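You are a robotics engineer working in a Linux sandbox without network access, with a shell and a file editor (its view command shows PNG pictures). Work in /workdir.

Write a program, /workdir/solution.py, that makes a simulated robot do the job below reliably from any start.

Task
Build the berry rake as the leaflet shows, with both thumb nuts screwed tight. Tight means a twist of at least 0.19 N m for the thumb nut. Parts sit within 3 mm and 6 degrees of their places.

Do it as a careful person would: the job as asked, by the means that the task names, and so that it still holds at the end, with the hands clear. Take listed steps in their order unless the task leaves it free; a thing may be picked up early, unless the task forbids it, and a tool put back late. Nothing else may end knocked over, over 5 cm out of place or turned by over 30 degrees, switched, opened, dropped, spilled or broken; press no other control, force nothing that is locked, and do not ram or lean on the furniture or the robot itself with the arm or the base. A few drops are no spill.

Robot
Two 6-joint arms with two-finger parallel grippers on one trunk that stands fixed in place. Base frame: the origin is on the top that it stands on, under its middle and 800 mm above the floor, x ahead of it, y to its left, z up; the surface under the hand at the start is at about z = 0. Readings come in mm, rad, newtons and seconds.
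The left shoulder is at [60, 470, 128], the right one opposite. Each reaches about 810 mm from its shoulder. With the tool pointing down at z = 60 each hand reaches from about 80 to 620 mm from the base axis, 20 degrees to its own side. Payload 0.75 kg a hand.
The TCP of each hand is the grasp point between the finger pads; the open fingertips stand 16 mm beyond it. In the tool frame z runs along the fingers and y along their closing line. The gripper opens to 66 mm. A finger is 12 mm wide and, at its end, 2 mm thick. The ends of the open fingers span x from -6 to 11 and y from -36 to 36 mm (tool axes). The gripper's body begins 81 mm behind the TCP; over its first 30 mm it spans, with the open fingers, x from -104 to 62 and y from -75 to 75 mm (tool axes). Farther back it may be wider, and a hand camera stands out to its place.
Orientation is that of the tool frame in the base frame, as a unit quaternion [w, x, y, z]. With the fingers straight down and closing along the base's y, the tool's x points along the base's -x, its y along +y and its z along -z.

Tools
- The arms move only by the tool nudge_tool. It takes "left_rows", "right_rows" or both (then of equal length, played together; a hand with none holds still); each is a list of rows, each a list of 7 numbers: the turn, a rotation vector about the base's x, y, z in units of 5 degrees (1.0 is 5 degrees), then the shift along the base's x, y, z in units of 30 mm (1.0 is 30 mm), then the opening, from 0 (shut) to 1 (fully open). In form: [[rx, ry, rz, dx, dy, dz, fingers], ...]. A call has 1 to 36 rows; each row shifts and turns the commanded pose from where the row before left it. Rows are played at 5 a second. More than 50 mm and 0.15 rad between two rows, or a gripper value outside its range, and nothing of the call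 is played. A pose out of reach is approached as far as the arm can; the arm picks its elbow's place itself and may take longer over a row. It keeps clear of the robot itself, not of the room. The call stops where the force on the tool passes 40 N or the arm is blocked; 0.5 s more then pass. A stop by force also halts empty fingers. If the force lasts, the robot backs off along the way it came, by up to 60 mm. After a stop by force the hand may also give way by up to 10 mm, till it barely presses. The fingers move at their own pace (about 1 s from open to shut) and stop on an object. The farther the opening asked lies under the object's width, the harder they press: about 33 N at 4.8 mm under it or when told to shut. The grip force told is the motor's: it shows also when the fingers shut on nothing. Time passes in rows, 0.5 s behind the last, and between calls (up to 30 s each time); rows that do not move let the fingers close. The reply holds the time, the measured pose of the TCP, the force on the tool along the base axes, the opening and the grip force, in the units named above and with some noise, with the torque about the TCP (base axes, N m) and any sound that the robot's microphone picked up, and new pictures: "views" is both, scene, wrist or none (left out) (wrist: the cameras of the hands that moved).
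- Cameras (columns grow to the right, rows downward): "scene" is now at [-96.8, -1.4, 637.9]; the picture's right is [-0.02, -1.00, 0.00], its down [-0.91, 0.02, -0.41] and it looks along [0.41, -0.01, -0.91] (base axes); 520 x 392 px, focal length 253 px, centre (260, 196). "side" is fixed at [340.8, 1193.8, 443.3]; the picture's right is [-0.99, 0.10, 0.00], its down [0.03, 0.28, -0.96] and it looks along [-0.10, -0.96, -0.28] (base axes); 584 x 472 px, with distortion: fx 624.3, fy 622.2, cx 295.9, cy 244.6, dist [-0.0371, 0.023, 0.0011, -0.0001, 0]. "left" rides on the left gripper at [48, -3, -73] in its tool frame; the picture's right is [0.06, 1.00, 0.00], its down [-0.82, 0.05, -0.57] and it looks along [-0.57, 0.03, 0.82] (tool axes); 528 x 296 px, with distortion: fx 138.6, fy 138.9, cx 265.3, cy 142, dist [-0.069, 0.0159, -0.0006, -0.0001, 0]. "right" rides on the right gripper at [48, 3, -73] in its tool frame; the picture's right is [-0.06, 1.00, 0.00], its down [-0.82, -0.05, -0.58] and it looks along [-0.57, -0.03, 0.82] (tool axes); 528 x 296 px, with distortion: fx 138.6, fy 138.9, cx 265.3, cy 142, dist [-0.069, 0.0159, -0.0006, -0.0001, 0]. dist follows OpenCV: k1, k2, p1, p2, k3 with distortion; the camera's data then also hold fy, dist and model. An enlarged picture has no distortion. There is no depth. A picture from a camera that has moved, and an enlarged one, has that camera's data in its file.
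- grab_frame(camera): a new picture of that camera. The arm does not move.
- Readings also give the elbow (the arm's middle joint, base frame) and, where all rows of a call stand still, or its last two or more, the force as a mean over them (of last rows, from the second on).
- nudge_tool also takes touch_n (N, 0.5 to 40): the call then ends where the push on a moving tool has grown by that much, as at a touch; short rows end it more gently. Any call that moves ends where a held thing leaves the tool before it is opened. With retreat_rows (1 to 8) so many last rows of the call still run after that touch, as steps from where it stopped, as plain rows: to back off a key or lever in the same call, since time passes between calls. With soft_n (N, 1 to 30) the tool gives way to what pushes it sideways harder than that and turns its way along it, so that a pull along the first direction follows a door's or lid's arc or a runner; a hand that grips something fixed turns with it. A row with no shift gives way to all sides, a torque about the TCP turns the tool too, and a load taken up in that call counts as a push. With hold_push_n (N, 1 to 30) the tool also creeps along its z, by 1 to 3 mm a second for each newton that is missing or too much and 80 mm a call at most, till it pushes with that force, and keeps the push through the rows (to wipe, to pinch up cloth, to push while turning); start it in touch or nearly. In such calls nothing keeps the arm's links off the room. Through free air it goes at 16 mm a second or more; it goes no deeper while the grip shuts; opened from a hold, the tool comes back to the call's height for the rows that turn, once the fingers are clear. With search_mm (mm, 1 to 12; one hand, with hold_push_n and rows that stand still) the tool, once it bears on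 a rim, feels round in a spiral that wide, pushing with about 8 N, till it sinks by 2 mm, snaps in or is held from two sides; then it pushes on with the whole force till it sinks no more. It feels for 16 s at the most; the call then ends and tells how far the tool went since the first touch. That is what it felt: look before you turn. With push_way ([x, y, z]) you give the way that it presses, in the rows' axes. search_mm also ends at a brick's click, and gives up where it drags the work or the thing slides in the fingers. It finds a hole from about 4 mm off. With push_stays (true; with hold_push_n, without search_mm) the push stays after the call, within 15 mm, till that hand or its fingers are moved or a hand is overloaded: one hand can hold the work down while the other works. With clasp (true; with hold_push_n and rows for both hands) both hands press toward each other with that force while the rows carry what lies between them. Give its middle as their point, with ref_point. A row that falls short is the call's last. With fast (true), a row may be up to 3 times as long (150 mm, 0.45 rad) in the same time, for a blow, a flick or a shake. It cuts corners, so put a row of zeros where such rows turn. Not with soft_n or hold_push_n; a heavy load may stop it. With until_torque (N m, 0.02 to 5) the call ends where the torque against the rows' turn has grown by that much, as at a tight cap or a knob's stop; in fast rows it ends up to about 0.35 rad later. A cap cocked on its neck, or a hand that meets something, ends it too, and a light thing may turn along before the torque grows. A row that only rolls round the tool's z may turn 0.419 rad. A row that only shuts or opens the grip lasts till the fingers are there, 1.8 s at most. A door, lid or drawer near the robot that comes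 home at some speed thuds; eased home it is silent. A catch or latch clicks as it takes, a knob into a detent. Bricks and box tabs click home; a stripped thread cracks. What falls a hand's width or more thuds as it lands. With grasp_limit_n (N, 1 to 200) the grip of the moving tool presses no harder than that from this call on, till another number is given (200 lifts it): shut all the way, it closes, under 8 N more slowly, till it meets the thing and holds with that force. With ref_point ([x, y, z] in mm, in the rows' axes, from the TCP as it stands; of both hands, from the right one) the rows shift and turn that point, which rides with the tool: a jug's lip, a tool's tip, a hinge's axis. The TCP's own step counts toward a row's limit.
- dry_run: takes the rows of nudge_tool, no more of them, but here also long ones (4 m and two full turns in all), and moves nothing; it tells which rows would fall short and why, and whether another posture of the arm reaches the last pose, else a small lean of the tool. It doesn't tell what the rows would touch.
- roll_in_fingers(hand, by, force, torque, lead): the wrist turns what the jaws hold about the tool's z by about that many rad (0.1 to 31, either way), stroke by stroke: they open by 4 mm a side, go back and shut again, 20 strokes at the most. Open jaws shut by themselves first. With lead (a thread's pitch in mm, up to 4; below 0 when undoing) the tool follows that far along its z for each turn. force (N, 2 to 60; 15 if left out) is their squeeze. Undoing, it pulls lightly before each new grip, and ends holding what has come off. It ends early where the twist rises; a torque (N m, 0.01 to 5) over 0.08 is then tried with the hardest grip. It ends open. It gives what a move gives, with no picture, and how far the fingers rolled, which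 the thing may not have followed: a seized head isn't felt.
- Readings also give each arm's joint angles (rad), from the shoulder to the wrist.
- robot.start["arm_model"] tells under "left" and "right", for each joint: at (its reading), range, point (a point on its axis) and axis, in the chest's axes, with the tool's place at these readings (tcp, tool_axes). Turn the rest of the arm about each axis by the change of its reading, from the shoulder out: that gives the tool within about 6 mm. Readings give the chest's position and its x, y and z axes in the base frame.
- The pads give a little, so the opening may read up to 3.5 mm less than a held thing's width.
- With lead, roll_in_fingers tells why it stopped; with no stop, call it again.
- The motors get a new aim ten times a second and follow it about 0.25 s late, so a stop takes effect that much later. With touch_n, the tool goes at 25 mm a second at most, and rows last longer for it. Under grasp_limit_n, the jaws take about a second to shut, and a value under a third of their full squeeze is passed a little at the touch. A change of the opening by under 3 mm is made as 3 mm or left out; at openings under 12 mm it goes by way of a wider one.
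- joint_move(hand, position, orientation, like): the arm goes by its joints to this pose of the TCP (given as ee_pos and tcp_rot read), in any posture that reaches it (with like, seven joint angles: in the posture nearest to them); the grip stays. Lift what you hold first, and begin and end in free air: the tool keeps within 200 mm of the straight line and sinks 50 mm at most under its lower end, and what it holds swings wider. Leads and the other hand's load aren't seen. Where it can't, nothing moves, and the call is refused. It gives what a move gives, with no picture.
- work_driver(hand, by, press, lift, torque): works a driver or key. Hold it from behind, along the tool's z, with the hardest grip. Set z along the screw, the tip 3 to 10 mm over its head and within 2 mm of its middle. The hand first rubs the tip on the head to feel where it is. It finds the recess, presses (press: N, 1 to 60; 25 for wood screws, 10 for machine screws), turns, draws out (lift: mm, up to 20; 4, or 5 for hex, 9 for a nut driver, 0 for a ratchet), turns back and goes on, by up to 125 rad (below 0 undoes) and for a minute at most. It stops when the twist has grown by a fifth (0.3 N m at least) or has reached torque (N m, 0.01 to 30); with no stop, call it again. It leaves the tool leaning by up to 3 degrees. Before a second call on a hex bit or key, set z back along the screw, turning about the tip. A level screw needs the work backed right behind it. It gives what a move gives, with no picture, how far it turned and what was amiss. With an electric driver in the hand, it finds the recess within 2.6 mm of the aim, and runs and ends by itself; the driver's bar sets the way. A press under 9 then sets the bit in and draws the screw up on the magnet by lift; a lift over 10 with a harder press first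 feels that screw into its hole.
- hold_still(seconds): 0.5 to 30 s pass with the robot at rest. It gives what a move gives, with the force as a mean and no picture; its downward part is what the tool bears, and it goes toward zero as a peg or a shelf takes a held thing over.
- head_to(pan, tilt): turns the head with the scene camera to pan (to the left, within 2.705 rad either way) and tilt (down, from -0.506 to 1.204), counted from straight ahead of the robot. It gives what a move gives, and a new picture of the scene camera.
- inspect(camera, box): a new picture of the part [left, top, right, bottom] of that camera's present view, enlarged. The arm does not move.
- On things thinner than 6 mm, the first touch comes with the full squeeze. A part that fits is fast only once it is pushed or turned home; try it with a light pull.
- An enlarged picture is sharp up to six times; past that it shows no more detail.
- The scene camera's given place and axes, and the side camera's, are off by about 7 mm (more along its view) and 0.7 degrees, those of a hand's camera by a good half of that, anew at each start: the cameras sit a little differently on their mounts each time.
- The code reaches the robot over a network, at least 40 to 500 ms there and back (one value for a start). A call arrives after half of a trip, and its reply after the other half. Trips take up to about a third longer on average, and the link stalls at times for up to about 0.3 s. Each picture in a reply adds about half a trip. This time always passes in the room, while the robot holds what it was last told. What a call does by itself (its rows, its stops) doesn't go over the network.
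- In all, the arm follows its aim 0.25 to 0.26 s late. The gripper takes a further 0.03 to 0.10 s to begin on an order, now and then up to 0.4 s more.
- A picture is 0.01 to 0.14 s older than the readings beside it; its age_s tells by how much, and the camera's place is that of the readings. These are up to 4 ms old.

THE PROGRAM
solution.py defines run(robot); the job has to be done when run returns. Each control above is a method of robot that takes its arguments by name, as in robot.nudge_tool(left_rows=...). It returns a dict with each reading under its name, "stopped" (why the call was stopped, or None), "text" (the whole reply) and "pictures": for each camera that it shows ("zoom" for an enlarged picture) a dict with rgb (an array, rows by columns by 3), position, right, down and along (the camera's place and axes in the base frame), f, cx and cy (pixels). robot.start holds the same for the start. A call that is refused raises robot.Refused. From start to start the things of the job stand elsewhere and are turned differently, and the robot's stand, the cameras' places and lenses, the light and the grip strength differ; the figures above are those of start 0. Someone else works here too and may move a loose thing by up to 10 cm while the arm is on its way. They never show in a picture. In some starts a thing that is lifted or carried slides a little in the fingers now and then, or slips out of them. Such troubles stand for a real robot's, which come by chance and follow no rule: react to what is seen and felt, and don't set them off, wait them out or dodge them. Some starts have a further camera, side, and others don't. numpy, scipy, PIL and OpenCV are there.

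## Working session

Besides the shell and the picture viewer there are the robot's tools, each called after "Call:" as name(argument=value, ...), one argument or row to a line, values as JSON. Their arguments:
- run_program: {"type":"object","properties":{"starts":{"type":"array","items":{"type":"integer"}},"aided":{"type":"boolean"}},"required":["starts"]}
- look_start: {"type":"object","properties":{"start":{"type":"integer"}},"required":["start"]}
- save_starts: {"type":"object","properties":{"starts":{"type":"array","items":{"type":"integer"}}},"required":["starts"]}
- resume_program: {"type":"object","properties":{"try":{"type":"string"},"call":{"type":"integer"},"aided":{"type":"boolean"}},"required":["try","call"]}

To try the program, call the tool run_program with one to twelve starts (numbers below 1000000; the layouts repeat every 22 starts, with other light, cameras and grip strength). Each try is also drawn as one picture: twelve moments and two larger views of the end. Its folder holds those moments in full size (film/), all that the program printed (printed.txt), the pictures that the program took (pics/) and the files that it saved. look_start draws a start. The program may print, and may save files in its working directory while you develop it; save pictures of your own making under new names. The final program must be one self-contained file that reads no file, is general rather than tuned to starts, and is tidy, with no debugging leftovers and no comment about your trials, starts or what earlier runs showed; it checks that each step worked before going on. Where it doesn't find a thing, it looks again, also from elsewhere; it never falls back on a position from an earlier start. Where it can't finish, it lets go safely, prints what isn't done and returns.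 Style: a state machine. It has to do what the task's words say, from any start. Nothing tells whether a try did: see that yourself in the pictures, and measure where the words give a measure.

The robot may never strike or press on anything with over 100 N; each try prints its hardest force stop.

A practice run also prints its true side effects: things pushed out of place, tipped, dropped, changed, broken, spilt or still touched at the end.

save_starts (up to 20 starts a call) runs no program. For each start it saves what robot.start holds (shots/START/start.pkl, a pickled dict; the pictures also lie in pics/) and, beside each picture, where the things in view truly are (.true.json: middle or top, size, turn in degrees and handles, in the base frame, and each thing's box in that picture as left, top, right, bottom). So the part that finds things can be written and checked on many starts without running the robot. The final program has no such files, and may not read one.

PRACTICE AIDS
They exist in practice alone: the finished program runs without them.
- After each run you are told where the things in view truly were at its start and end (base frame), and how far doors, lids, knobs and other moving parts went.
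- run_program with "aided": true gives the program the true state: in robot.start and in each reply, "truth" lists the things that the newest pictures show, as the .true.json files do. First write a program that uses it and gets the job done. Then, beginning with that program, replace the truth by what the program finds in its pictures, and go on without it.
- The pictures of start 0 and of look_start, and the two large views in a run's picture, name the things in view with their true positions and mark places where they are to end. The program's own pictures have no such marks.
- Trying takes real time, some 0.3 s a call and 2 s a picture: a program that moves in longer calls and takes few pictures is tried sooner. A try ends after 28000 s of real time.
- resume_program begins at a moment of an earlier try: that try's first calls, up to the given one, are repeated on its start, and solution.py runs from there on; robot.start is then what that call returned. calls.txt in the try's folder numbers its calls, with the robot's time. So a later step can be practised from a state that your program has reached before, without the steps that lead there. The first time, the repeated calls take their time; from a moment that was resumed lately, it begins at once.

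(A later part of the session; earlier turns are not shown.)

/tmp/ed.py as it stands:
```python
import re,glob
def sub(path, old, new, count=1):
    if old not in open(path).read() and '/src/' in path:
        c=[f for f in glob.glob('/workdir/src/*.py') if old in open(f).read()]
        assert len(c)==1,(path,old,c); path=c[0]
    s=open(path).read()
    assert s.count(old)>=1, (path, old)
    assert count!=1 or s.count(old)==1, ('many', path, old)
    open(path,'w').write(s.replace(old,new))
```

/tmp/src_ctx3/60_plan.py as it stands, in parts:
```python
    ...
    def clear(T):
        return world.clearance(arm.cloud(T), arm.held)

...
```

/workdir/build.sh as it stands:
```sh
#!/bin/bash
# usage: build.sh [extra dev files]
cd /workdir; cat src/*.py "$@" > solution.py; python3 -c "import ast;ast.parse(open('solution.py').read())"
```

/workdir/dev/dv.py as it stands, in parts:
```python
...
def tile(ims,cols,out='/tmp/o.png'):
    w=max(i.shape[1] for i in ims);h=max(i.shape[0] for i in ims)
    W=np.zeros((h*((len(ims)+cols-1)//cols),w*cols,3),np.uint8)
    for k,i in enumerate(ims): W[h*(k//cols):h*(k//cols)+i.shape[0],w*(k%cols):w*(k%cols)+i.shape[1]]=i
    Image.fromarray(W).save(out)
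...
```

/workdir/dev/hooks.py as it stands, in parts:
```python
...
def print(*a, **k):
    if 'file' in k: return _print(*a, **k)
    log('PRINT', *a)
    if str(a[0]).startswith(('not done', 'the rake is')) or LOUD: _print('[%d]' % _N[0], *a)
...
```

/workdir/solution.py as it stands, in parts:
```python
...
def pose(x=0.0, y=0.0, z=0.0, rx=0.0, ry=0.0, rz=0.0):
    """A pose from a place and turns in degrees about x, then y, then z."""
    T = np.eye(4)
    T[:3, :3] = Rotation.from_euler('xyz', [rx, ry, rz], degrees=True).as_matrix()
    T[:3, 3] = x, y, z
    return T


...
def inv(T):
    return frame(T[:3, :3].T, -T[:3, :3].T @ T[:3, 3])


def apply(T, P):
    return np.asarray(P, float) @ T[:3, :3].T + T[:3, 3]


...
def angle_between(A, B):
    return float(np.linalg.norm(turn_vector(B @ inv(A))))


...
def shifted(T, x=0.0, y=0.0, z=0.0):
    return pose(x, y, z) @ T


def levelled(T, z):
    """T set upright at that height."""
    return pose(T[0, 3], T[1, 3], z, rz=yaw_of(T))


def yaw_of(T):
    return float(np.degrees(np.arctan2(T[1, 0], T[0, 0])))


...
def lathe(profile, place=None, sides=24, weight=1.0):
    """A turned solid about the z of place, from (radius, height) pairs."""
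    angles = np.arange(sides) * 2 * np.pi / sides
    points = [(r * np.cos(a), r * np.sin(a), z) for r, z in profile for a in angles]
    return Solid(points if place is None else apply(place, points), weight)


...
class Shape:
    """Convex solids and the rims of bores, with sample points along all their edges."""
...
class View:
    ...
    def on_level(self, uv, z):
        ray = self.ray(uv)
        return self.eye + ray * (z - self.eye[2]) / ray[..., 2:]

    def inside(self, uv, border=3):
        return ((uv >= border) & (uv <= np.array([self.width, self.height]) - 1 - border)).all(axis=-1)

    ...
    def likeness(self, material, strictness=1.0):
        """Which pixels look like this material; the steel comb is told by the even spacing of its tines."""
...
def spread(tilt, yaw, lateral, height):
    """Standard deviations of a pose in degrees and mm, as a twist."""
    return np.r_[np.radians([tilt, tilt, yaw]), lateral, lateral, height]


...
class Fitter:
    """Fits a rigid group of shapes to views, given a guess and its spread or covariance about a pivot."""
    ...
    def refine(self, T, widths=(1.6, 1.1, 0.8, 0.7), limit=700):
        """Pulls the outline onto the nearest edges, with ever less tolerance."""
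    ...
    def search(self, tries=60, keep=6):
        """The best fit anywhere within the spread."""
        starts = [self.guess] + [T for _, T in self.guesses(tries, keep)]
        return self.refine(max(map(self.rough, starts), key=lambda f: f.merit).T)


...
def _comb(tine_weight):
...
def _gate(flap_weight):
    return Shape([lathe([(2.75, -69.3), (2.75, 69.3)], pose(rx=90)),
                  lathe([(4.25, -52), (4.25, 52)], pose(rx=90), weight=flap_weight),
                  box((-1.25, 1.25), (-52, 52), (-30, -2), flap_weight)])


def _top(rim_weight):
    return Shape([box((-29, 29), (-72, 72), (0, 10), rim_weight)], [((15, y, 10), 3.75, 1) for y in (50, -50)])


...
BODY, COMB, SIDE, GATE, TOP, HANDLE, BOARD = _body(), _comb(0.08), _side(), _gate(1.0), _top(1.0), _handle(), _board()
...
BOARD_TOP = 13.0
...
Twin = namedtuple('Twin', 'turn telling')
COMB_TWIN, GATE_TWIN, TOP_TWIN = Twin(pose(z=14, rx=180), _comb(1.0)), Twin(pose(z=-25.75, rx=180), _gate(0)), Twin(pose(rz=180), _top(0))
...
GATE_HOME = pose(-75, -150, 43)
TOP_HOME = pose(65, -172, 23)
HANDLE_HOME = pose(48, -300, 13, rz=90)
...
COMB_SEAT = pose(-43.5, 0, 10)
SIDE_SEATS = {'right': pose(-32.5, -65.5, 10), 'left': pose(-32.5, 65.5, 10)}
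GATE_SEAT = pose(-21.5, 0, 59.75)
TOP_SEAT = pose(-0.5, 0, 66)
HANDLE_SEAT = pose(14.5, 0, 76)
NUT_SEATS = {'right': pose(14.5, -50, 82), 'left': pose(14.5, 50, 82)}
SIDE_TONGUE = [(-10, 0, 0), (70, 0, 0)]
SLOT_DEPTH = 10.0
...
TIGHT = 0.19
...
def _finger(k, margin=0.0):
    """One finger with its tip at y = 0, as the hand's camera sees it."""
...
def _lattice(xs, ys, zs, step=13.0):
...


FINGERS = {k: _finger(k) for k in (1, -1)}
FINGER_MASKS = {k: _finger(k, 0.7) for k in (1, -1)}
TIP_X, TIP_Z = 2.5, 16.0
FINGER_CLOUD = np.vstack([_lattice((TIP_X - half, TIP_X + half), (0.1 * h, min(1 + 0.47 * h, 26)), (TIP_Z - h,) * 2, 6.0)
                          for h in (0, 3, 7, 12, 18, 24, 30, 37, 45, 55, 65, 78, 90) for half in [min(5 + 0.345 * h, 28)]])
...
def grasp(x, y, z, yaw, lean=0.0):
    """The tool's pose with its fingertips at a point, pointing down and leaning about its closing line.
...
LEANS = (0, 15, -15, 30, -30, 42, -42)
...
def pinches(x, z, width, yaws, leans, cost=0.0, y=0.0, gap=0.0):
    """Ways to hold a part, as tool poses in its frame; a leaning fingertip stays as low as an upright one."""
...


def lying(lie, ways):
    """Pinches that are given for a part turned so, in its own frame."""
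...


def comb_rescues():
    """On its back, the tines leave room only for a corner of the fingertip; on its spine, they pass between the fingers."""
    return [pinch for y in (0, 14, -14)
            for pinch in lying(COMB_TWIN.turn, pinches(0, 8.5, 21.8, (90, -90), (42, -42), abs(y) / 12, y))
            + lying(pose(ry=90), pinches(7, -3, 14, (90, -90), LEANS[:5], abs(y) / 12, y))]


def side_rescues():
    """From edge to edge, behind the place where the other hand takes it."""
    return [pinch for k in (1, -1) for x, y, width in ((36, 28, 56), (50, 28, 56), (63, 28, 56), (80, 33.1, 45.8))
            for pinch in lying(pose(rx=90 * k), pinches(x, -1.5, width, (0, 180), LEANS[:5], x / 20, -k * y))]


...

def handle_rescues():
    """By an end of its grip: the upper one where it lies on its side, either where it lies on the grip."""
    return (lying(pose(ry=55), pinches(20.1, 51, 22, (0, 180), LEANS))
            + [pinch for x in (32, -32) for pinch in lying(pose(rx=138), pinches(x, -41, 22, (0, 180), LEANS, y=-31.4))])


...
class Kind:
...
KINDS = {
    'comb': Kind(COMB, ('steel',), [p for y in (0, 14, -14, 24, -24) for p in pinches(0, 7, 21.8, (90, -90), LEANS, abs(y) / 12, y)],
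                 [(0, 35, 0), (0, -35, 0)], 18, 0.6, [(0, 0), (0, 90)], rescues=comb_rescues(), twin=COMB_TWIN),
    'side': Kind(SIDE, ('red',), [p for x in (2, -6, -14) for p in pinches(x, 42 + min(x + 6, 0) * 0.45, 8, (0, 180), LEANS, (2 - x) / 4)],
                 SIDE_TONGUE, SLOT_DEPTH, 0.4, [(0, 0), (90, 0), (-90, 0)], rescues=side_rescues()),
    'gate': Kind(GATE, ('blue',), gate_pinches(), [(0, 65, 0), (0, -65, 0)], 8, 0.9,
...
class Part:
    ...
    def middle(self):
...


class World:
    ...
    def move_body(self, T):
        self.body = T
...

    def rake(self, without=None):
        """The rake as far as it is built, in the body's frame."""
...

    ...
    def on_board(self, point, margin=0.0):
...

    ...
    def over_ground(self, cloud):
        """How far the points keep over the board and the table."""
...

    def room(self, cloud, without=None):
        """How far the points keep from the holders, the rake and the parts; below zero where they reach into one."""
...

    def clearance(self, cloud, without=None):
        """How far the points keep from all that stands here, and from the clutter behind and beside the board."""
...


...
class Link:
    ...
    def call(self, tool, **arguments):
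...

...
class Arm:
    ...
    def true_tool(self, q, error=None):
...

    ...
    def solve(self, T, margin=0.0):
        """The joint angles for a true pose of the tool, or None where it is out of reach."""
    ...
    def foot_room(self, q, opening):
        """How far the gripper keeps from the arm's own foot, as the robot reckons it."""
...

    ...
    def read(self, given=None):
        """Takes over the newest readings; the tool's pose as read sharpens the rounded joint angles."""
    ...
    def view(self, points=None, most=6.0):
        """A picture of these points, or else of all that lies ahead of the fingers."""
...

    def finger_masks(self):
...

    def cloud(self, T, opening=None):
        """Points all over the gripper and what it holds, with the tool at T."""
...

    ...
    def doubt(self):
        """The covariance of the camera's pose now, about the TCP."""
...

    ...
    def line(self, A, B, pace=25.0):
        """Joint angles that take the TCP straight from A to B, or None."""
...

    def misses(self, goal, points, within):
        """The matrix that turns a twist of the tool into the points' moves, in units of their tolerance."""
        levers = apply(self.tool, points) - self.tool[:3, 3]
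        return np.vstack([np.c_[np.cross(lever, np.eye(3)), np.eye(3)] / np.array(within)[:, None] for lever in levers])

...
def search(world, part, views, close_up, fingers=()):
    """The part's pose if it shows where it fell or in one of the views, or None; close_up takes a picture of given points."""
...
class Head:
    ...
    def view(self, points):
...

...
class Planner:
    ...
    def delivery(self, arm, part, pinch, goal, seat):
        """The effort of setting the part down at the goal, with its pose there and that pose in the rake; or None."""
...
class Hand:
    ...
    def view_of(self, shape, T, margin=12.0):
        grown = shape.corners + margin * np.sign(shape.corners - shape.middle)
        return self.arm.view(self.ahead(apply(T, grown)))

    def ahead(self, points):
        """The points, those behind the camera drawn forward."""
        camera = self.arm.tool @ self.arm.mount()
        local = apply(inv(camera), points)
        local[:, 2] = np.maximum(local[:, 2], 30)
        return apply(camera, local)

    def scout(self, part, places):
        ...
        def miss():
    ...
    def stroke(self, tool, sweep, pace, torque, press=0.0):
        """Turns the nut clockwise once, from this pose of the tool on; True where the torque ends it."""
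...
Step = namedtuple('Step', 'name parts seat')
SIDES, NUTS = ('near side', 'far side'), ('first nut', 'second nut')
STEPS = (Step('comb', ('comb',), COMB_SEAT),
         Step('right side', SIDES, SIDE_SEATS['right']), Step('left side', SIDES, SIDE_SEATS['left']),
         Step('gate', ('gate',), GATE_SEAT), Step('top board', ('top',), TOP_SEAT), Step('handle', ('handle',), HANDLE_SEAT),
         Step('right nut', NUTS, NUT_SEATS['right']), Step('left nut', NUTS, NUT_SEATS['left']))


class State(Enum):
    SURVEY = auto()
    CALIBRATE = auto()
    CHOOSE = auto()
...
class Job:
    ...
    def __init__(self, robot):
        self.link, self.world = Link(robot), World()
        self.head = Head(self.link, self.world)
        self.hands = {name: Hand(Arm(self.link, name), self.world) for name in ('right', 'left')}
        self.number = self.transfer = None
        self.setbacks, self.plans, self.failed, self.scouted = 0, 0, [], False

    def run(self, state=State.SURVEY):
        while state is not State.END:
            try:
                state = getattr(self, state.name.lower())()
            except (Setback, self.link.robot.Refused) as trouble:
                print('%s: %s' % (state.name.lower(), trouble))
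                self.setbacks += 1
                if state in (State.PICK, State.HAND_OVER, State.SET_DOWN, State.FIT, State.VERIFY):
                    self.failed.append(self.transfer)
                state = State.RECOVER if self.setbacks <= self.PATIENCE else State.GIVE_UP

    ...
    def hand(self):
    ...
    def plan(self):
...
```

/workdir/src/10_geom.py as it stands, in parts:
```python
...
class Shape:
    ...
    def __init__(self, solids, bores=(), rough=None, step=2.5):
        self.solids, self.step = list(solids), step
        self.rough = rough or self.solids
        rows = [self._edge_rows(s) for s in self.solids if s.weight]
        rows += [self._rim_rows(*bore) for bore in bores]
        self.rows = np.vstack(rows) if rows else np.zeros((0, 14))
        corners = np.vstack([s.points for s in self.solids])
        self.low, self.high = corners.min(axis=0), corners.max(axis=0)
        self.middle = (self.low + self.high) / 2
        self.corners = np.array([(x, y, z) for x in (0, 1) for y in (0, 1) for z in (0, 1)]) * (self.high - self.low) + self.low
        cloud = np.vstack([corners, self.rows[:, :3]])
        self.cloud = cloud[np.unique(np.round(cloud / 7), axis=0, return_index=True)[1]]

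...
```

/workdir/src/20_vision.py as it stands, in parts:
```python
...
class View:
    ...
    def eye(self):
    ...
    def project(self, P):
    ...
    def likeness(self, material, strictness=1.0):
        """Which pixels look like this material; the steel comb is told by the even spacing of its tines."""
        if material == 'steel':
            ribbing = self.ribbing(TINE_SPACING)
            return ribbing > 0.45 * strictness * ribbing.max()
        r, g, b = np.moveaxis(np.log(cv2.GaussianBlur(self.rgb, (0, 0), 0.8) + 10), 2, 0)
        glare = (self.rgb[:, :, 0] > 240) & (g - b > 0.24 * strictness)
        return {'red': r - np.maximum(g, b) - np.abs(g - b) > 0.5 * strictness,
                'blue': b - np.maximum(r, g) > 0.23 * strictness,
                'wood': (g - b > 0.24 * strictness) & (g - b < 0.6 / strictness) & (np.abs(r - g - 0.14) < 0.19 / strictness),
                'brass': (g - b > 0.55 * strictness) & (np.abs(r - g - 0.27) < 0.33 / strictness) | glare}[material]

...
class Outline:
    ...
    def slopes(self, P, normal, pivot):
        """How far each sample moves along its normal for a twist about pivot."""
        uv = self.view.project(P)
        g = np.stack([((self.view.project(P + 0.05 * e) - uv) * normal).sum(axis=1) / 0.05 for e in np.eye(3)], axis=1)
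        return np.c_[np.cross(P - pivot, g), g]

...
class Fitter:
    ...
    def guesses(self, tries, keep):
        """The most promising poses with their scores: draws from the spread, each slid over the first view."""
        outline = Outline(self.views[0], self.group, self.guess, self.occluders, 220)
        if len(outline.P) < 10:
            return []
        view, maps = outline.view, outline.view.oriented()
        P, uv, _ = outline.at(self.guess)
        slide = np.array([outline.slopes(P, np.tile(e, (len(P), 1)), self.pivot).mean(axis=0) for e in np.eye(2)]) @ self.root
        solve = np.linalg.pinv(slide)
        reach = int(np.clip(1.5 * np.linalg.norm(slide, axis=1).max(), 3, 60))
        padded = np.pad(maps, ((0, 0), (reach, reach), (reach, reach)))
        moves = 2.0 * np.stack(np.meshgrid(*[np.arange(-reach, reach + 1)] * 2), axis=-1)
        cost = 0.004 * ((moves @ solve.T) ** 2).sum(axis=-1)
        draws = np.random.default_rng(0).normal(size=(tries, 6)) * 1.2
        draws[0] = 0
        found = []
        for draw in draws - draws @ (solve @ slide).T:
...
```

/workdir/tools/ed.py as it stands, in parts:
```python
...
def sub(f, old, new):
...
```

```bash
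cd /workdir && cat tools/ed.py && cp solution.py /tmp/before.py && python3 - <<'E'
exec(open('/workdir/tools/ed.py').read())
F='src/10_geom.py'
sub(F,"""        self.corners = np.array([(x, y, z) for x in (0, 1) for y in (0, 1) for z in (0, 1)]) * (self.high - self.low) + self.low
""","""        self.corners = np.array(list(product((0, 1), repeat=3))) * (self.high - self.low) + self.low
""")
F='src/20_vision.py'
sub(F,"""        glare = (self.rgb[:, :, 0] > 240) & (g - b > 0.24 * strictness)
        return {'red': r - np.maximum(g, b) - np.abs(g - b) > 0.5 * strictness,
                'blue': b - np.maximum(r, g) > 0.23 * strictness,
                'wood': (g - b > 0.24 * strictness) & (g - b < 0.6 / strictness) & (np.abs(r - g - 0.14) < 0.19 / strictness),
""","""        yellowish = g - b > 0.24 * strictness
        glare = yellowish & (self.rgb[:, :, 0] > 240)
        return {'red': r - np.maximum(g, b) - np.abs(g - b) > 0.5 * strictness,
                'blue': b - np.maximum(r, g) > 0.23 * strictness,
                'wood': yellowish & (g - b < 0.6 / strictness) & (np.abs(r - g - 0.14) < 0.19 / strictness),
""")
sub(F,"""        g = np.stack([((self.view.project(P + 0.05 * e) - uv) * normal).sum(axis=1) / 0.05 for e in np.eye(3)], axis=1)
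""","""        g = np.stack([((self.view.project(P + 0.05 * e) - uv) * normal).sum(axis=1) / 0.05 for e in np.eye(3)], axis=1)
""")
sub(F,"""        slide = np.array([outline.slopes(P, np.tile(e, (len(P), 1)), self.pivot).mean(axis=0) for e in np.eye(2)]) @ self.root
""","""        slopes = [outline.slopes(P, np.tile(e, (len(P), 1)), self.pivot).mean(axis=0) for e in np.eye(2)]
        slide = np.array(slopes) @ self.root
""")
E
./build.sh; awk 'length>120{print FILENAME":"FNR": "$0}' src/*.py | sed 's/^src\///'
```

```text
import glob
def sub(f, old, new):
    fs = [g for g in sorted(glob.glob('/workdir/src/*.py')) if old in open(g).read()] if 'any.py' in f else [f]
    assert len(fs) == 1, (len(fs), old[:80])
    s = open(fs[0]).read(); assert s.count(old) == 1, (s.count(old), old[:80])
    open(fs[0], 'w').write(s.replace(old, new))
F = '/workdir/src/any.py'
25_parts.py:75: COMB_TWIN, GATE_TWIN, TOP_TWIN = Twin(pose(z=14, rx=180), _comb(1.0)), Twin(pose(z=-25.75, rx=180), _gate(0)), Twin(pose(rz=180), _top(0))
25_parts.py:103:         return [(x + dx, k * (y + dy), z) for x, dx in zip(xs, (-margin, margin)) for y, dy in zip(ys, (-margin, margin))]
25_parts.py:117: FINGER_CLOUD = np.vstack([_lattice((TIP_X - half, TIP_X + half), (0.1 * h, min(1 + 0.47 * h, 26)), (TIP_Z - h,) * 2, 6.0)
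25_parts.py:118:                           for h in (0, 3, 7, 12, 18, 24, 30, 37, 45, 55, 65, 78, 90) for half in [min(5 + 0.345 * h, 28)]])
30_kinds.py:5: # Fingertips that reach under a part let it go from a little way up: the gap. The lie is how the part is turned for the pinch.
30_kinds.py:23:     """On its back, the tines leave room only for a corner of the fingertip; on its spine, they pass between the fingers."""
30_kinds.py:54:             + [pinch for x in (32, -32) for pinch in lying(pose(rx=138), pinches(x, -41, 22, (0, 180), LEANS, y=-31.4))])
30_kinds.py:86:     'comb': Kind(COMB, ('steel',), [p for y in (0, 14, -14, 24, -24) for p in pinches(0, 7, 21.8, (90, -90), LEANS, abs(y) / 12, y)],
30_kinds.py:88:     'side': Kind(SIDE, ('red',), [p for x in (2, -6, -14) for p in pinches(x, 42 + min(x + 6, 0) * 0.45, 8, (0, 180), LEANS, (2 - x) / 4)],
30_kinds.py:92:     'top': Kind(TOP, ('wood',), pinches(0, -4, 58, (90, -90), LEANS, gap=6.0) + pinches(0, 2.5, 58, (90, -90), LEANS, 4.0),
30_kinds.py:144:         return [(BODY, np.eye(4))] + [(p.shape, p.seat) for p in self.parts.values() if p.seat is not None and p is not without]
30_kinds.py:152:         others = [p for p in self.parts.values() if p is not part and p.T is not None and part.kind.material in p.kind.colours]
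30_kinds.py:159:         """The heights at which a thing of that radius, seen at this pixel, may lie: on the board, the table or the rake."""
30_kinds.py:160:         found = list({BOARD_TOP * self.on_board(view.on_level(uv, BOARD_TOP + 7), margin) for margin in (radius, -radius)})
30_kinds.py:209:         clutter = min((127 + 0.6 * z - x).min() / 1.17, np.maximum(y + 385, z - 240).min(), np.maximum(520 - y, z - 120).min())
40_arm.py:27:         return self.call('inspect', camera=camera, box=np.r_[middle - half, middle + half].round(1).tolist())['pictures']['zoom']
40_arm.py:39:     FOOT = Shape([lathe([(116, -40), (116, 80), (95, 98)], weight=0)])      # the room that the robot keeps its hand out of
40_arm.py:166:         noise = np.linalg.inv(evidence + np.diag(spread(20, 20, 50, 50) ** -2)) + np.diag(spread(0.12, 0.12, 0.3, 0.3) ** 2)
40_arm.py:220:         astray = np.linalg.norm((self.aim - reached)[:3, 3]) > self.LONGEST_LAG or angle_between(self.aim, reached) > 0.3
40_arm.py:291:         A = np.vstack([self.misses(goal, points, within) / np.sqrt(len(points)), np.c_[np.eye(3) * 50, np.zeros((3, 3))]])
40_arm.py:306:         """Brings points of the tool frame to their places, within so many mm along x, y and z, against the joints' friction."""
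40_arm.py:314:             if np.abs(self.misses(goal, points, within) @ miss).max() < leeway and np.linalg.norm(miss[:3]) < 0.02 * leeway:
50_head.py:38:     return part.kind.material == 'steel' or not inside.any() or view.likeness(part.kind.material, 0.5)[inside].mean() > 0.15
50_head.py:52:     """The best of several rough fits, each with its fitter, once they are set on the ground where nothing else bears them."""
50_head.py:62:     sunk = {fit: -min(world.over_ground(cloud), world.room(cloud, part)) for fit in fits for cloud in [apply(fit.T, shape.cloud)]}
50_head.py:87:     for sigma, tries, keep in ((spread(1, 3, 4, 1), 30, 3), (spread(3, 14, 18, 3), 150, 6), (spread(14, 14, 18, 10), 400, 14)):
50_head.py:100:         return Fitter([view], telling, T, spread(1.5, 1, 1, 1), hiding, pivot).refine(T, (2.4, 1.6, 1.1, 0.8), 2000).match
50_head.py:106:     """The part's pose if it shows where it fell or in one of the views, or None; close_up takes a picture of given points."""
50_head.py:147:         spots += [('red', apply(HANDLE_HOME, along * (40, 0, 0) + (0, 0, 50))), ('blue', apply(HANDLE_HOME, along * (0, 55, 0))),
50_head.py:148:                   ('blue', apply(GATE_HOME, along * (0, 45, 0))), ('wood', apply(TOP_HOME, along * (0, 60, 0) + (0, 0, 10))),
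50_head.py:151:         places = np.stack(np.meshgrid(np.arange(150, 480, 6.0), np.arange(-450, 450, 6.0), [0.0]), axis=-1).reshape(-1, 3)
60_plan.py:21:     return min(world.clearance(arm.cloud(arm.true_tool(q)), arm.held), arm.foot_room(q, max(arm.opening, arm.order)) + 10)
60_plan.py:31:         legs = [None] if up is None or over is None else [arm.line(None, up), arm.line(up, over, 30), arm.line(over, goal)]
60_plan.py:69:     pairs = [pair for back in (0, 25, 55) for pair in permutations([first, (pinch.tool @ pose(z=-back), pinch.width + 10)])]
60_plan.py:130:         """Places where the part can be left for another grip, as (pose, seat or None); a side can only stand in a slot."""
60_plan.py:166:         tools = ((giver, held.tool), (taker, pinch.tool), (giver, held.tool @ pose(z=-50)), (taker, pinch.tool @ pose(z=-55)))
60_plan.py:177:         """The best transfer by which the other hand takes the part from the giver to its seat or to a station; or None."""
60_plan.py:182:                    for extra, goal, in_rake in goals for giving in [self.delivery(taker, part, pinch, goal, in_rake)] if giving]
60_plan.py:193:         """The best way to lift a part that has fallen over: for the other hand to take, or else to lay it down in the clear."""
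60_plan.py:205:         """The next transfer toward fitting one of these parts at the seat: straight there, by a station or by the other hand."""
70_hand.py:77:             fit = Fitter([view], group, np.eye(4), arm.doubt(), arm.finger_masks(), pivot).search(100 if good < 2 else 20)
70_hand.py:100:         """Looks for a part from over these places in turn, given as x, y and the tool's yaw; returns its pose or None."""
70_hand.py:104:                 T = search(self.world, part, [arm.view()], lambda points: arm.view(self.ahead(points)), arm.finger_masks())
70_hand.py:121:         """Looks steeply down on a part, from a pose near this one: whether it lies the other way round than was thought."""
70_hand.py:123:         looks = [grasp(x, y, z + 45, yaw_of(part.T @ pose(rz=yaw)), lean) for lean in (0, -15, -30, -42) for yaw in (90, -90)]
70_hand.py:124:         look = min((T for T in looks if self.arm.solve(T) is not None), key=lambda T: angle_between(T, tool), default=tool)
70_hand.py:169:             return Fitter(views, rake, levelled(guess, BOARD_TOP), spread(0.4, yaw, lateral, 0.7), hiding, pivot).search(tries)
70_hand.py:177:         world.move_body(Fitter(views, BODY, levelled(fit.T, BOARD_TOP), spread(0.15, 0.4, 0.6, 0.25), hiding, pivot).refine(fit.T).T)
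70_hand.py:245:         wide, narrow = (self.world.clearance(arm.cloud(tool, opening), part) for opening in (arm.order, pinch.width + 8))
70_hand.py:380:         """Lowers the held part over its pegs or studs, or into its notches; where it catches part way, it is eased past."""
70_hand.py:465:             if all(self.arm.solve(shifted(middle, z=up) @ pose(rz=end)) is not None for up, end in ((0, 32), (22, -32))):
70_hand.py:485:         """Brings the open fingers round the nut; with its joints left slack, the hand doesn't creep during the strokes."""
70_hand.py:533:         It presses harder where the rake turns along; fingers that keep slipping press less and are asked for less of a margin.
70_hand.py:544:             stops -= self.stroke(tool @ pose(rz=start), 16, 1.0, TIGHT + float(np.interp(attempt, (4, 9), (0.03, 0.004))), press)
80_job.py:9:          Step('gate', ('gate',), GATE_SEAT), Step('top board', ('top',), TOP_SEAT), Step('handle', ('handle',), HANDLE_SEAT),
80_job.py:38:     LOOKOUTS = {'right': ((-110, -20, 0), (30, -130, 90), (30, 130, -90), (-110, -260, 0), (40, -260, 0), (110, 0, 180)),
80_job.py:122:             places = [plan.start] + ([] if plan.seat is None else [self.world.body @ shifted(plan.seat, z=part.kind.proud)])
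80_job.py:342:         print('not done: the full torque on the ' + ' and the '.join(unsure) if unsure else 'the rake is built and both nuts are tight')
```

```bash
cd /workdir && python3 - <<'E'
exec(open('/workdir/tools/ed.py').read())
R=[
("COMB_TWIN, GATE_TWIN, TOP_TWIN = Twin(pose(z=14, rx=180), _comb(1.0)), Twin(pose(z=-25.75, rx=180), _gate(0)), Twin(pose(rz=180), _top(0))\n",
 "COMB_TWIN = Twin(pose(z=14, rx=180), _comb(1.0))\nGATE_TWIN = Twin(pose(z=-25.75, rx=180), _gate(0))\nTOP_TWIN = Twin(pose(rz=180), _top(0))\n"),
("        return [(x + dx, k * (y + dy), z) for x, dx in zip(xs, (-margin, margin)) for y, dy in zip(ys, (-margin, margin))]\n",
 "        return [(x, k * y, z) for x in (xs[0] - margin, xs[1] + margin) for y in (ys[0] - margin, ys[1] + margin)]\n"),
("""FINGER_CLOUD = np.vstack([_lattice((TIP_X - half, TIP_X + half), (0.1 * h, min(1 + 0.47 * h, 26)), (TIP_Z - h,) * 2, 6.0)
                          for h in (0, 3, 7, 12, 18, 24, 30, 37, 45, 55, 65, 78, 90) for half in [min(5 + 0.345 * h, 28)]])
""","""FINGER_CLOUD = np.vstack([_finger_slice(back) for back in (0, 3, 7, 12, 18, 24, 30, 37, 45, 55, 65, 78, 90)])
"""),
("""FINGERS = {k: _finger(k) for k in (1, -1)}
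FINGER_MASKS = {k: _finger(k, 0.7) for k in (1, -1)}
TIP_X, TIP_Z = 2.5, 16.0
""",'''def _finger_slice(back):
    """Points across a finger, that far behind its tip."""
    half = min(5 + 0.345 * back, 28)
    return _lattice((TIP_X - half, TIP_X + half), (0.1 * back, min(1 + 0.47 * back, 26)), (TIP_Z - back,) * 2, 6.0)


TIP_X, TIP_Z = 2.5, 16.0
FINGERS = {k: _finger(k) for k in (1, -1)}
FINGER_MASKS = {k: _finger(k, 0.7) for k in (1, -1)}
'''),
("# Fingertips that reach under a part let it go from a little way up: the gap. The lie is how the part is turned for the pinch.\n",
 "# Fingertips that reach under a part let it go from a little way up: the gap.\n# The lie is how the part is turned for the pinch.\n"),
('''    """On its back, the tines leave room only for a corner of the fingertip; on its spine, they pass between the fingers."""''',
 '''    """On its back, the tines leave room only for a fingertip's corner; on its spine, they go between the fingers."""'''),
("""    return (lying(pose(ry=55), pinches(20.1, 51, 22, (0, 180), LEANS))
            + [pinch for x in (32, -32) for pinch in lying(pose(rx=138), pinches(x, -41, 22, (0, 180), LEANS, y=-31.4))])
""","""    ends = [pinch for x in (32, -32) for pinch in pinches(x, -41, 22, (0, 180), LEANS, y=-31.4)]
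    return lying(pose(ry=55), pinches(20.1, 51, 22, (0, 180), LEANS)) + lying(pose(rx=138), ends)
"""),
("""def comb_rescues():""",'''def comb_pinches():
    """Across its bar, near the middle."""
    return [pinch for y in (0, 14, -14, 24, -24) for pinch in pinches(0, 7, 21.8, (90, -90), LEANS, abs(y) / 12, y)]


def comb_rescues():'''),
("""def side_rescues():""",'''def side_pinches():
    """By its faces, just under the upper edge."""
    return [pinch for x in (2, -6, -14)
            for pinch in pinches(x, 42 + min(x + 6, 0) * 0.45, 8, (0, 180), LEANS, (2 - x) / 4)]


def side_rescues():'''),
("""def handle_rescues():""",'''def top_pinches():
    """From edge to edge, best with the fingertips reaching under it."""
    return pinches(0, -4, 58, (90, -90), LEANS, gap=6.0) + pinches(0, 2.5, 58, (90, -90), LEANS, 4.0)


def handle_rescues():'''),
("""Kind(COMB, ('steel',), [p for y in (0, 14, -14, 24, -24) for p in pinches(0, 7, 21.8, (90, -90), LEANS, abs(y) / 12, y)],
                 [(0, 35, 0), (0, -35, 0)], 18, 0.6, [(0, 0), (0, 90)], rescues""","""Kind(COMB, ('steel',), comb_pinches(), [(0, 35, 0), (0, -35, 0)], 18, 0.6,
                 [(0, 0), (0, 90)], rescues"""),
("""Kind(SIDE, ('red',), [p for x in (2, -6, -14) for p in pinches(x, 42 + min(x + 6, 0) * 0.45, 8, (0, 180), LEANS, (2 - x) / 4)],
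                 SIDE_TONGUE, SLOT_DEPTH, 0.4, [(0, 0)""","""Kind(SIDE, ('red',), side_pinches(), SIDE_TONGUE, SLOT_DEPTH, 0.4,
                 [(0, 0)"""),
("""Kind(TOP, ('wood',), pinches(0, -4, 58, (90, -90), LEANS, gap=6.0) + pinches(0, 2.5, 58, (90, -90), LEANS, 4.0),
                [(15, 50, 0), (15, -50, 0)], 32, 0.5, [(0, 0)], peek""","""Kind(TOP, ('wood',), top_pinches(), [(15, 50, 0), (15, -50, 0)], 32, 0.5,
                [(0, 0)], peek"""),
("        return [(BODY, np.eye(4))] + [(p.shape, p.seat) for p in self.parts.values() if p.seat is not None and p is not without]\n",
 "        fitted = [(p.shape, p.seat) for p in self.parts.values() if p.seat is not None and p is not without]\n        return [(BODY, np.eye(4))] + fitted\n"),
("""        others = [p for p in self.parts.values() if p is not part and p.T is not None and part.kind.material in p.kind.colours]
        return [(p.shape, p.T) for p in others] + ([(BODY, self.body)] if part.kind.material == 'wood' else [])
""","""        material = part.kind.material
        others = [p for p in self.parts.values() if p is not part and p.T is not None and material in p.kind.colours]
        return [(p.shape, p.T) for p in others] + ([(BODY, self.body)] if material == 'wood' else [])
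"""),
('''        """The heights at which a thing of that radius, seen at this pixel, may lie: on the board, the table or the rake."""
        found = list({BOARD_TOP * self.on_board(view.on_level(uv, BOARD_TOP + 7), margin) for margin in (radius, -radius)})
''','''        """The heights at which a thing of that radius, seen at this pixel, may lie: on board, table or rake."""
        point = view.on_level(uv, BOARD_TOP + 7)
        found = list({BOARD_TOP * self.on_board(point, margin) for margin in (radius, -radius)})
'''),
("""        clutter = min((127 + 0.6 * z - x).min() / 1.17, np.maximum(y + 385, z - 240).min(), np.maximum(520 - y, z - 120).min())
        return min(z.min(), clutter, BOARD""","""        behind = (127 + 0.6 * z - x).min() / 1.17
        beside = min(np.maximum(y + 385, z - 240).min(), np.maximum(520 - y, z - 120).min())
        return min(z.min(), behind, beside, BOARD"""),
("        return self.call('inspect', camera=camera, box=np.r_[middle - half, middle + half].round(1).tolist())['pictures']['zoom']\n",
 "        cutout = np.r_[middle - half, middle + half].round(1).tolist()\n        return self.call('inspect', camera=camera, box=cutout)['pictures']['zoom']\n"),
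("    FOOT = Shape([lathe([(116, -40), (116, 80), (95, 98)], weight=0)])      # the room that the robot keeps its hand out of\n",
 "    # The room round its own foot that the robot keeps the hand out of.\n    FOOT = Shape([lathe([(116, -40), (116, 80), (95, 98)], weight=0)])\n"),
("        noise = np.linalg.inv(evidence + np.diag(spread(20, 20, 50, 50) ** -2)) + np.diag(spread(0.12, 0.12, 0.3, 0.3) ** 2)\n",
 "        noise = np.linalg.inv(evidence + np.diag(spread(20, 20, 50, 50) ** -2))\n        noise += np.diag(spread(0.12, 0.12, 0.3, 0.3) ** 2)\n"),
("        astray = np.linalg.norm((self.aim - reached)[:3, 3]) > self.LONGEST_LAG or angle_between(self.aim, reached) > 0.3\n",
 "        lag = np.linalg.norm((self.aim - reached)[:3, 3])\n        astray = lag > self.LONGEST_LAG or angle_between(self.aim, reached) > 0.3\n"),
("    def misses(self, goal, points, within):","    def misses(self, points, within):"),
("np.vstack([self.misses(goal, points, within) / np.sqrt(len(points)), np.c_[np.eye(3) * 50, np.zeros((3, 3))]])",
 "np.vstack([self.misses(points, within) / np.sqrt(len(points)), 50 * np.eye(3, 6)])"),
('''"""Brings points of the tool frame to their places, within so many mm along x, y and z, against the joints' friction."""''',
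 '''"""Brings points of the tool frame within so many mm of their places along x, y and z, against friction."""'''),
("""            if np.abs(self.misses(goal, points, within) @ miss).max() < leeway and np.linalg.norm(miss[:3]) < 0.02 * leeway:
""","""            if max(np.abs(self.misses(points, within) @ miss).max(), 50 * np.linalg.norm(miss[:3])) < leeway:
"""),
("""    return part.kind.material == 'steel' or not inside.any() or view.likeness(part.kind.material, 0.5)[inside].mean() > 0.15
""","""    material = part.kind.material
    return material == 'steel' or not inside.any() or view.likeness(material, 0.5)[inside].mean() > 0.15
"""),
('''"""The best of several rough fits, each with its fitter, once they are set on the ground where nothing else bears them."""''',
 '''"""The best of several (rough fit, fitter) pairs, once each is set on the ground where nothing else bears it."""'''),
("""    sunk = {fit: -min(world.over_ground(cloud), world.room(cloud, part)) for fit in fits for cloud in [apply(fit.T, shape.cloud)]}
""","""    clouds = {fit: apply(fit.T, shape.cloud) for fit in fits}
    sunk = {fit: -min(world.over_ground(cloud), world.room(cloud, part)) for fit, cloud in clouds.items()}
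"""),
("""    for sigma, tries, keep in ((spread(1, 3, 4, 1), 30, 3), (spread(3, 14, 18, 3), 150, 6), (spread(14, 14, 18, 10), 400, 14)):
        fitter = Fitter([view], part.shape, lead, sigma, others, middle)
""","""    for sigma, tries, keep in (((1, 3, 4, 1), 30, 3), ((3, 14, 18, 3), 150, 6), ((14, 14, 18, 10), 400, 14)):
        fitter = Fitter([view], part.shape, lead, spread(*sigma), others, middle)
"""),
("""        return Fitter([view], telling, T, spread(1.5, 1, 1, 1), hiding, pivot).refine(T, (2.4, 1.6, 1.1, 0.8), 2000).match
""","""        fitter = Fitter([view], telling, T, spread(1.5, 1, 1, 1), hiding, pivot)
        return fitter.refine(T, (2.4, 1.6, 1.1, 0.8), 2000).match
"""),
('''"""The part's pose if it shows where it fell or in one of the views, or None; close_up takes a picture of given points."""''',
 '''"""The part's pose if it shows where it fell or in one of the views, or None; close_up pictures given points."""'''),
("""        spots += [('red', apply(HANDLE_HOME, along * (40, 0, 0) + (0, 0, 50))), ('blue', apply(HANDLE_HOME, along * (0, 55, 0))),
                  ('blue', apply(GATE_HOME, along * (0, 45, 0))), ('wood', apply(TOP_HOME, along * (0, 60, 0) + (0, 0, 10))),
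""","""        spots += [('red', apply(HANDLE_HOME, along * (40, 0, 0) + (0, 0, 50))),
                  ('blue', apply(HANDLE_HOME, along * (0, 55, 0))),
                  ('blue', apply(GATE_HOME, along * (0, 45, 0))),
                  ('wood', apply(TOP_HOME, along * (0, 60, 0) + (0, 0, 10))),
"""),
("""        places = np.stack(np.meshgrid(np.arange(150, 480, 6.0), np.arange(-450, 450, 6.0), [0.0]), axis=-1).reshape(-1, 3)
""","""        places = np.array([(x, y, 0.0) for y in range(-450, 450, 6) for x in range(150, 480, 6)])
"""),
("""    return min(world.clearance(arm.cloud(arm.true_tool(q)), arm.held), arm.foot_room(q, max(arm.opening, arm.order)) + 10)
""","""    by_foot = arm.foot_room(q, max(arm.opening, arm.order))
    return min(world.clearance(arm.cloud(arm.true_tool(q)), arm.held), by_foot + 10)
"""),
("""        legs = [None] if up is None or over is None else [arm.line(None, up), arm.line(up, over, 30), arm.line(over, goal)]
""","""        if up is None or over is None:
            continue
        legs = [arm.line(None, up), arm.line(up, over, 30), arm.line(over, goal)]
"""),
("""    pairs = [pair for back in (0, 25, 55) for pair in permutations([first, (pinch.tool @ pose(z=-back), pinch.width + 10)])]
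""","""    seconds = [(pinch.tool @ pose(z=-back), pinch.width + 10) for back in (0, 25, 55)]
    pairs = [pair for second in seconds for pair in permutations([first, second])]
"""),
('''"""Places where the part can be left for another grip, as (pose, seat or None); a side can only stand in a slot."""''',
 '''"""Places to leave the part for another grip, as (pose, seat or None); a side can only stand in a slot."""'''),
("""        tools = ((giver, held.tool), (taker, pinch.tool), (giver, held.tool @ pose(z=-50)), (taker, pinch.tool @ pose(z=-55)))
""","""        tools = ((giver, held.tool), (taker, pinch.tool),
                 (giver, held.tool @ pose(z=-50)), (taker, pinch.tool @ pose(z=-55)))
"""),
('''"""The best transfer by which the other hand takes the part from the giver to its seat or to a station; or None."""''',
 '''"""The best transfer by which the other hand takes the part from the giver to seat or station; or None."""'''),
("""                   for extra, goal, in_rake in goals for giving in [self.delivery(taker, part, pinch, goal, in_rake)] if giving]
""","""                   for extra, goal, in_rake in goals
                   for giving in [self.delivery(taker, part, pinch, goal, in_rake)] if giving]
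"""),
('''"""The best way to lift a part that has fallen over: for the other hand to take, or else to lay it down in the clear."""''',
 '''"""The best way to lift a part that has fallen over: for the other hand to take, or else to lay it clear."""'''),
('''"""The next transfer toward fitting one of these parts at the seat: straight there, by a station or by the other hand."""''',
 '''"""The next transfer toward fitting one of these parts: straight there, by a station or by the other hand."""'''),
("""            fit = Fitter([view], group, np.eye(4), arm.doubt(), arm.finger_masks(), pivot).search(100 if good < 2 else 20)
""","""            fitter = Fitter([view], group, np.eye(4), arm.doubt(), arm.finger_masks(), pivot)
            fit = fitter.search(100 if good < 2 else 20)
"""),
('''"""Looks for a part from over these places in turn, given as x, y and the tool's yaw; returns its pose or None."""''',
 '''"""Looks for a part from over these places in turn (x, y and the tool's yaw); returns its pose or None."""'''),
("""lambda points: arm.view(self.ahead(points)), arm.finger_masks())""","""self.close_up, arm.finger_masks())"""),
("""        return self.arm.view(self.ahead(apply(T, grown)))

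    def ahead(self, points):
        \"\"\"The points, those behind the camera drawn forward.\"\"\"""","""        return self.close_up(apply(T, grown))

    def close_up(self, points):
        \"\"\"A picture of the points; those behind the camera count as drawn forward.\"\"\""""),
("""        return apply(camera, local)
""","""        return self.arm.view(apply(camera, local))
"""),
('''"""Looks steeply down on a part, from a pose near this one: whether it lies the other way round than was thought."""''',
 '''"""Looks steeply down on a part, from near this pose: whether it lies the other way round than was thought."""'''),
("""        looks = [grasp(x, y, z + 45, yaw_of(part.T @ pose(rz=yaw)), lean) for lean in (0, -15, -30, -42) for yaw in (90, -90)]
        look = min((T for T in looks if self.arm.solve(T) is not None), key=lambda T: angle_between(T, tool), default=tool)
""","""        looks = [grasp(x, y, z + 45, yaw_of(part.T @ pose(rz=yaw)), lean)
                 for lean in (0, -15, -30, -42) for yaw in (90, -90)]
        reached = [T for T in looks if self.arm.solve(T) is not None]
        look = min(reached, key=lambda T: angle_between(T, tool), default=tool)
"""),
("""            return Fitter(views, rake, levelled(guess, BOARD_TOP), spread(0.4, yaw, lateral, 0.7), hiding, pivot).search(tries)
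""","""            sigma = spread(0.4, yaw, lateral, 0.7)
            return Fitter(views, rake, levelled(guess, BOARD_TOP), sigma, hiding, pivot).search(tries)
"""),
("""        world.move_body(Fitter(views, BODY, levelled(fit.T, BOARD_TOP), spread(0.15, 0.4, 0.6, 0.25), hiding, pivot).refine(fit.T).T)
""","""        fitter = Fitter(views, BODY, levelled(fit.T, BOARD_TOP), spread(0.15, 0.4, 0.6, 0.25), hiding, pivot)
        world.move_body(fitter.refine(fit.T).T)
"""),
("""        wide, narrow = (self.world.clearance(arm.cloud(tool, opening), part) for opening in (arm.order, pinch.width + 8))
""","""        wide, narrow = (self.world.clearance(arm.cloud(tool, width), part) for width in (arm.order, pinch.width + 8))
"""),
('''"""Lowers the held part over its pegs or studs, or into its notches; where it catches part way, it is eased past."""''',
 '''"""Lowers the held part over its pegs or studs, or into its notches, and eases it past where it catches."""'''),
("""            if all(self.arm.solve(shifted(middle, z=up) @ pose(rz=end)) is not None for up, end in ((0, 32), (22, -32))):
""","""            ends = (middle @ pose(rz=32), shifted(middle, z=22) @ pose(rz=-32))
            if all(self.arm.solve(end) is not None for end in ends):
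"""),
('''"""Brings the open fingers round the nut; with its joints left slack, the hand doesn't creep during the strokes."""''',
 '''"""Brings the open fingers round the nut; with its joints left slack, the hand doesn't creep in a stroke."""'''),
("""        It presses harder where the rake turns along; fingers that keep slipping press less and are asked for less of a margin.
""","""        It presses harder where the rake turns along. Fingers that keep slipping press less,
        and are asked for less of a margin over the torque that counts as tight.
"""),
("""            stops -= self.stroke(tool @ pose(rz=start), 16, 1.0, TIGHT + float(np.interp(attempt, (4, 9), (0.03, 0.004))), press)
""","""            margin = float(np.interp(attempt, (4, 9), (0.03, 0.004)))
            stops -= self.stroke(tool @ pose(rz=start), 16, 1.0, TIGHT + margin, press)
"""),
("""STEPS = (Step('comb', ('comb',), COMB_SEAT),
         Step('right side', SIDES, SIDE_SEATS['right']), Step('left side', SIDES, SIDE_SEATS['left']),
         Step('gate', ('gate',), GATE_SEAT), Step('top board', ('top',), TOP_SEAT), Step('handle', ('handle',), HANDLE_SEAT),
         Step('right nut', NUTS, NUT_SEATS['right']), Step('left nut', NUTS, NUT_SEATS['left']))
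""","""STEPS = (Step('comb', ('comb',), COMB_SEAT),
         Step('right side', SIDES, SIDE_SEATS['right']),
         Step('left side', SIDES, SIDE_SEATS['left']),
         Step('gate', ('gate',), GATE_SEAT),
         Step('top board', ('top',), TOP_SEAT),
         Step('handle', ('handle',), HANDLE_SEAT),
         Step('right nut', NUTS, NUT_SEATS['right']),
         Step('left nut', NUTS, NUT_SEATS['left']))
"""),
("""((-110, -20, 0), (30, -130, 90), (30, 130, -90), (-110, -260, 0), (40, -260, 0), (110, 0, 180)),""",
 """((-110, -20, 0), (30, -130, 90), (30, 130, -90),
                          (-110, -260, 0), (40, -260, 0), (110, 0, 180)),"""),
("""            places = [plan.start] + ([] if plan.seat is None else [self.world.body @ shifted(plan.seat, z=part.kind.proud)])
""","""            places = [plan.start]
            if plan.seat is not None:
                places.append(self.world.body @ shifted(plan.seat, z=part.kind.proud))
"""),
("""        print('not done: the full torque on the ' + ' and the '.join(unsure) if unsure else 'the rake is built and both nuts are tight')
""","""        if unsure:
            print('not done: the full torque on the ' + ' and the '.join(unsure))
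        else:
            print('the rake is built and both nuts are tight')
"""),
("""        self.number = self.transfer = None
""","""        self.troubles = (Setback, robot.Refused, np.linalg.LinAlgError, cv2.error)
        self.number = self.transfer = None
"""),
("""            except (Setback, self.link.robot.Refused) as trouble:
                print('%s: %s'""","""            except self.troubles as trouble:
                print('%s: %s'"""),
("""                except (Setback, self.link.robot.Refused) as trouble:
                    print('give_up""","""                except self.troubles as trouble:
                    print('give_up"""),
]
for a,b in R: sub(F,a,b)
E
./build.sh; python3 tools/unused.py | tail -3;  awk 'length>120{print FILENAME":"FNR": "$0}' src/*.py; grep -n "ahead\|misses" dev/*.py | head
python3 - <<'E'
import importlib.util,numpy as np
def load(p,n):
    s=importlib.util.spec_from_file_location(n,p);m=importlib.util.module_from_spec(s);import sys;sys.modules[n]=m;s.loader.exec_module(m);return m
a=load('/tmp/before.py','a');b=load('/workdir/solution.py','b')
print(np.allclose(a.FINGER_CLOUD,b.FINGER_CLOUD),np.allclose(a.BODY.corners,b.BODY.corners),all(np.allclose(a.FINGER_MASKS[k].cloud,b.FINGER_MASKS[k].cloud) for k in (1,-1)))
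for k in a.KINDS:
    for f in ('pinches','rescues'):
        x,y=getattr(a.KINDS[k],f),getattr(b.KINDS[k],f)
        assert len(x)==len(y) and all(all(np.allclose(u,v) for u,v in zip(p,q)) for p,q in zip(x,y)),k
    for f in ('marks','entry','play','rests','turns','peek','proud','spin'):
        assert getattr(a.KINDS[k],f)==getattr(b.KINDS[k],f)
print('same')
E
```

```text
def give_up 2526
def finish 2547
2558 lines; over 120: 0 over 130: 0 over 140 0
True True True
same
```

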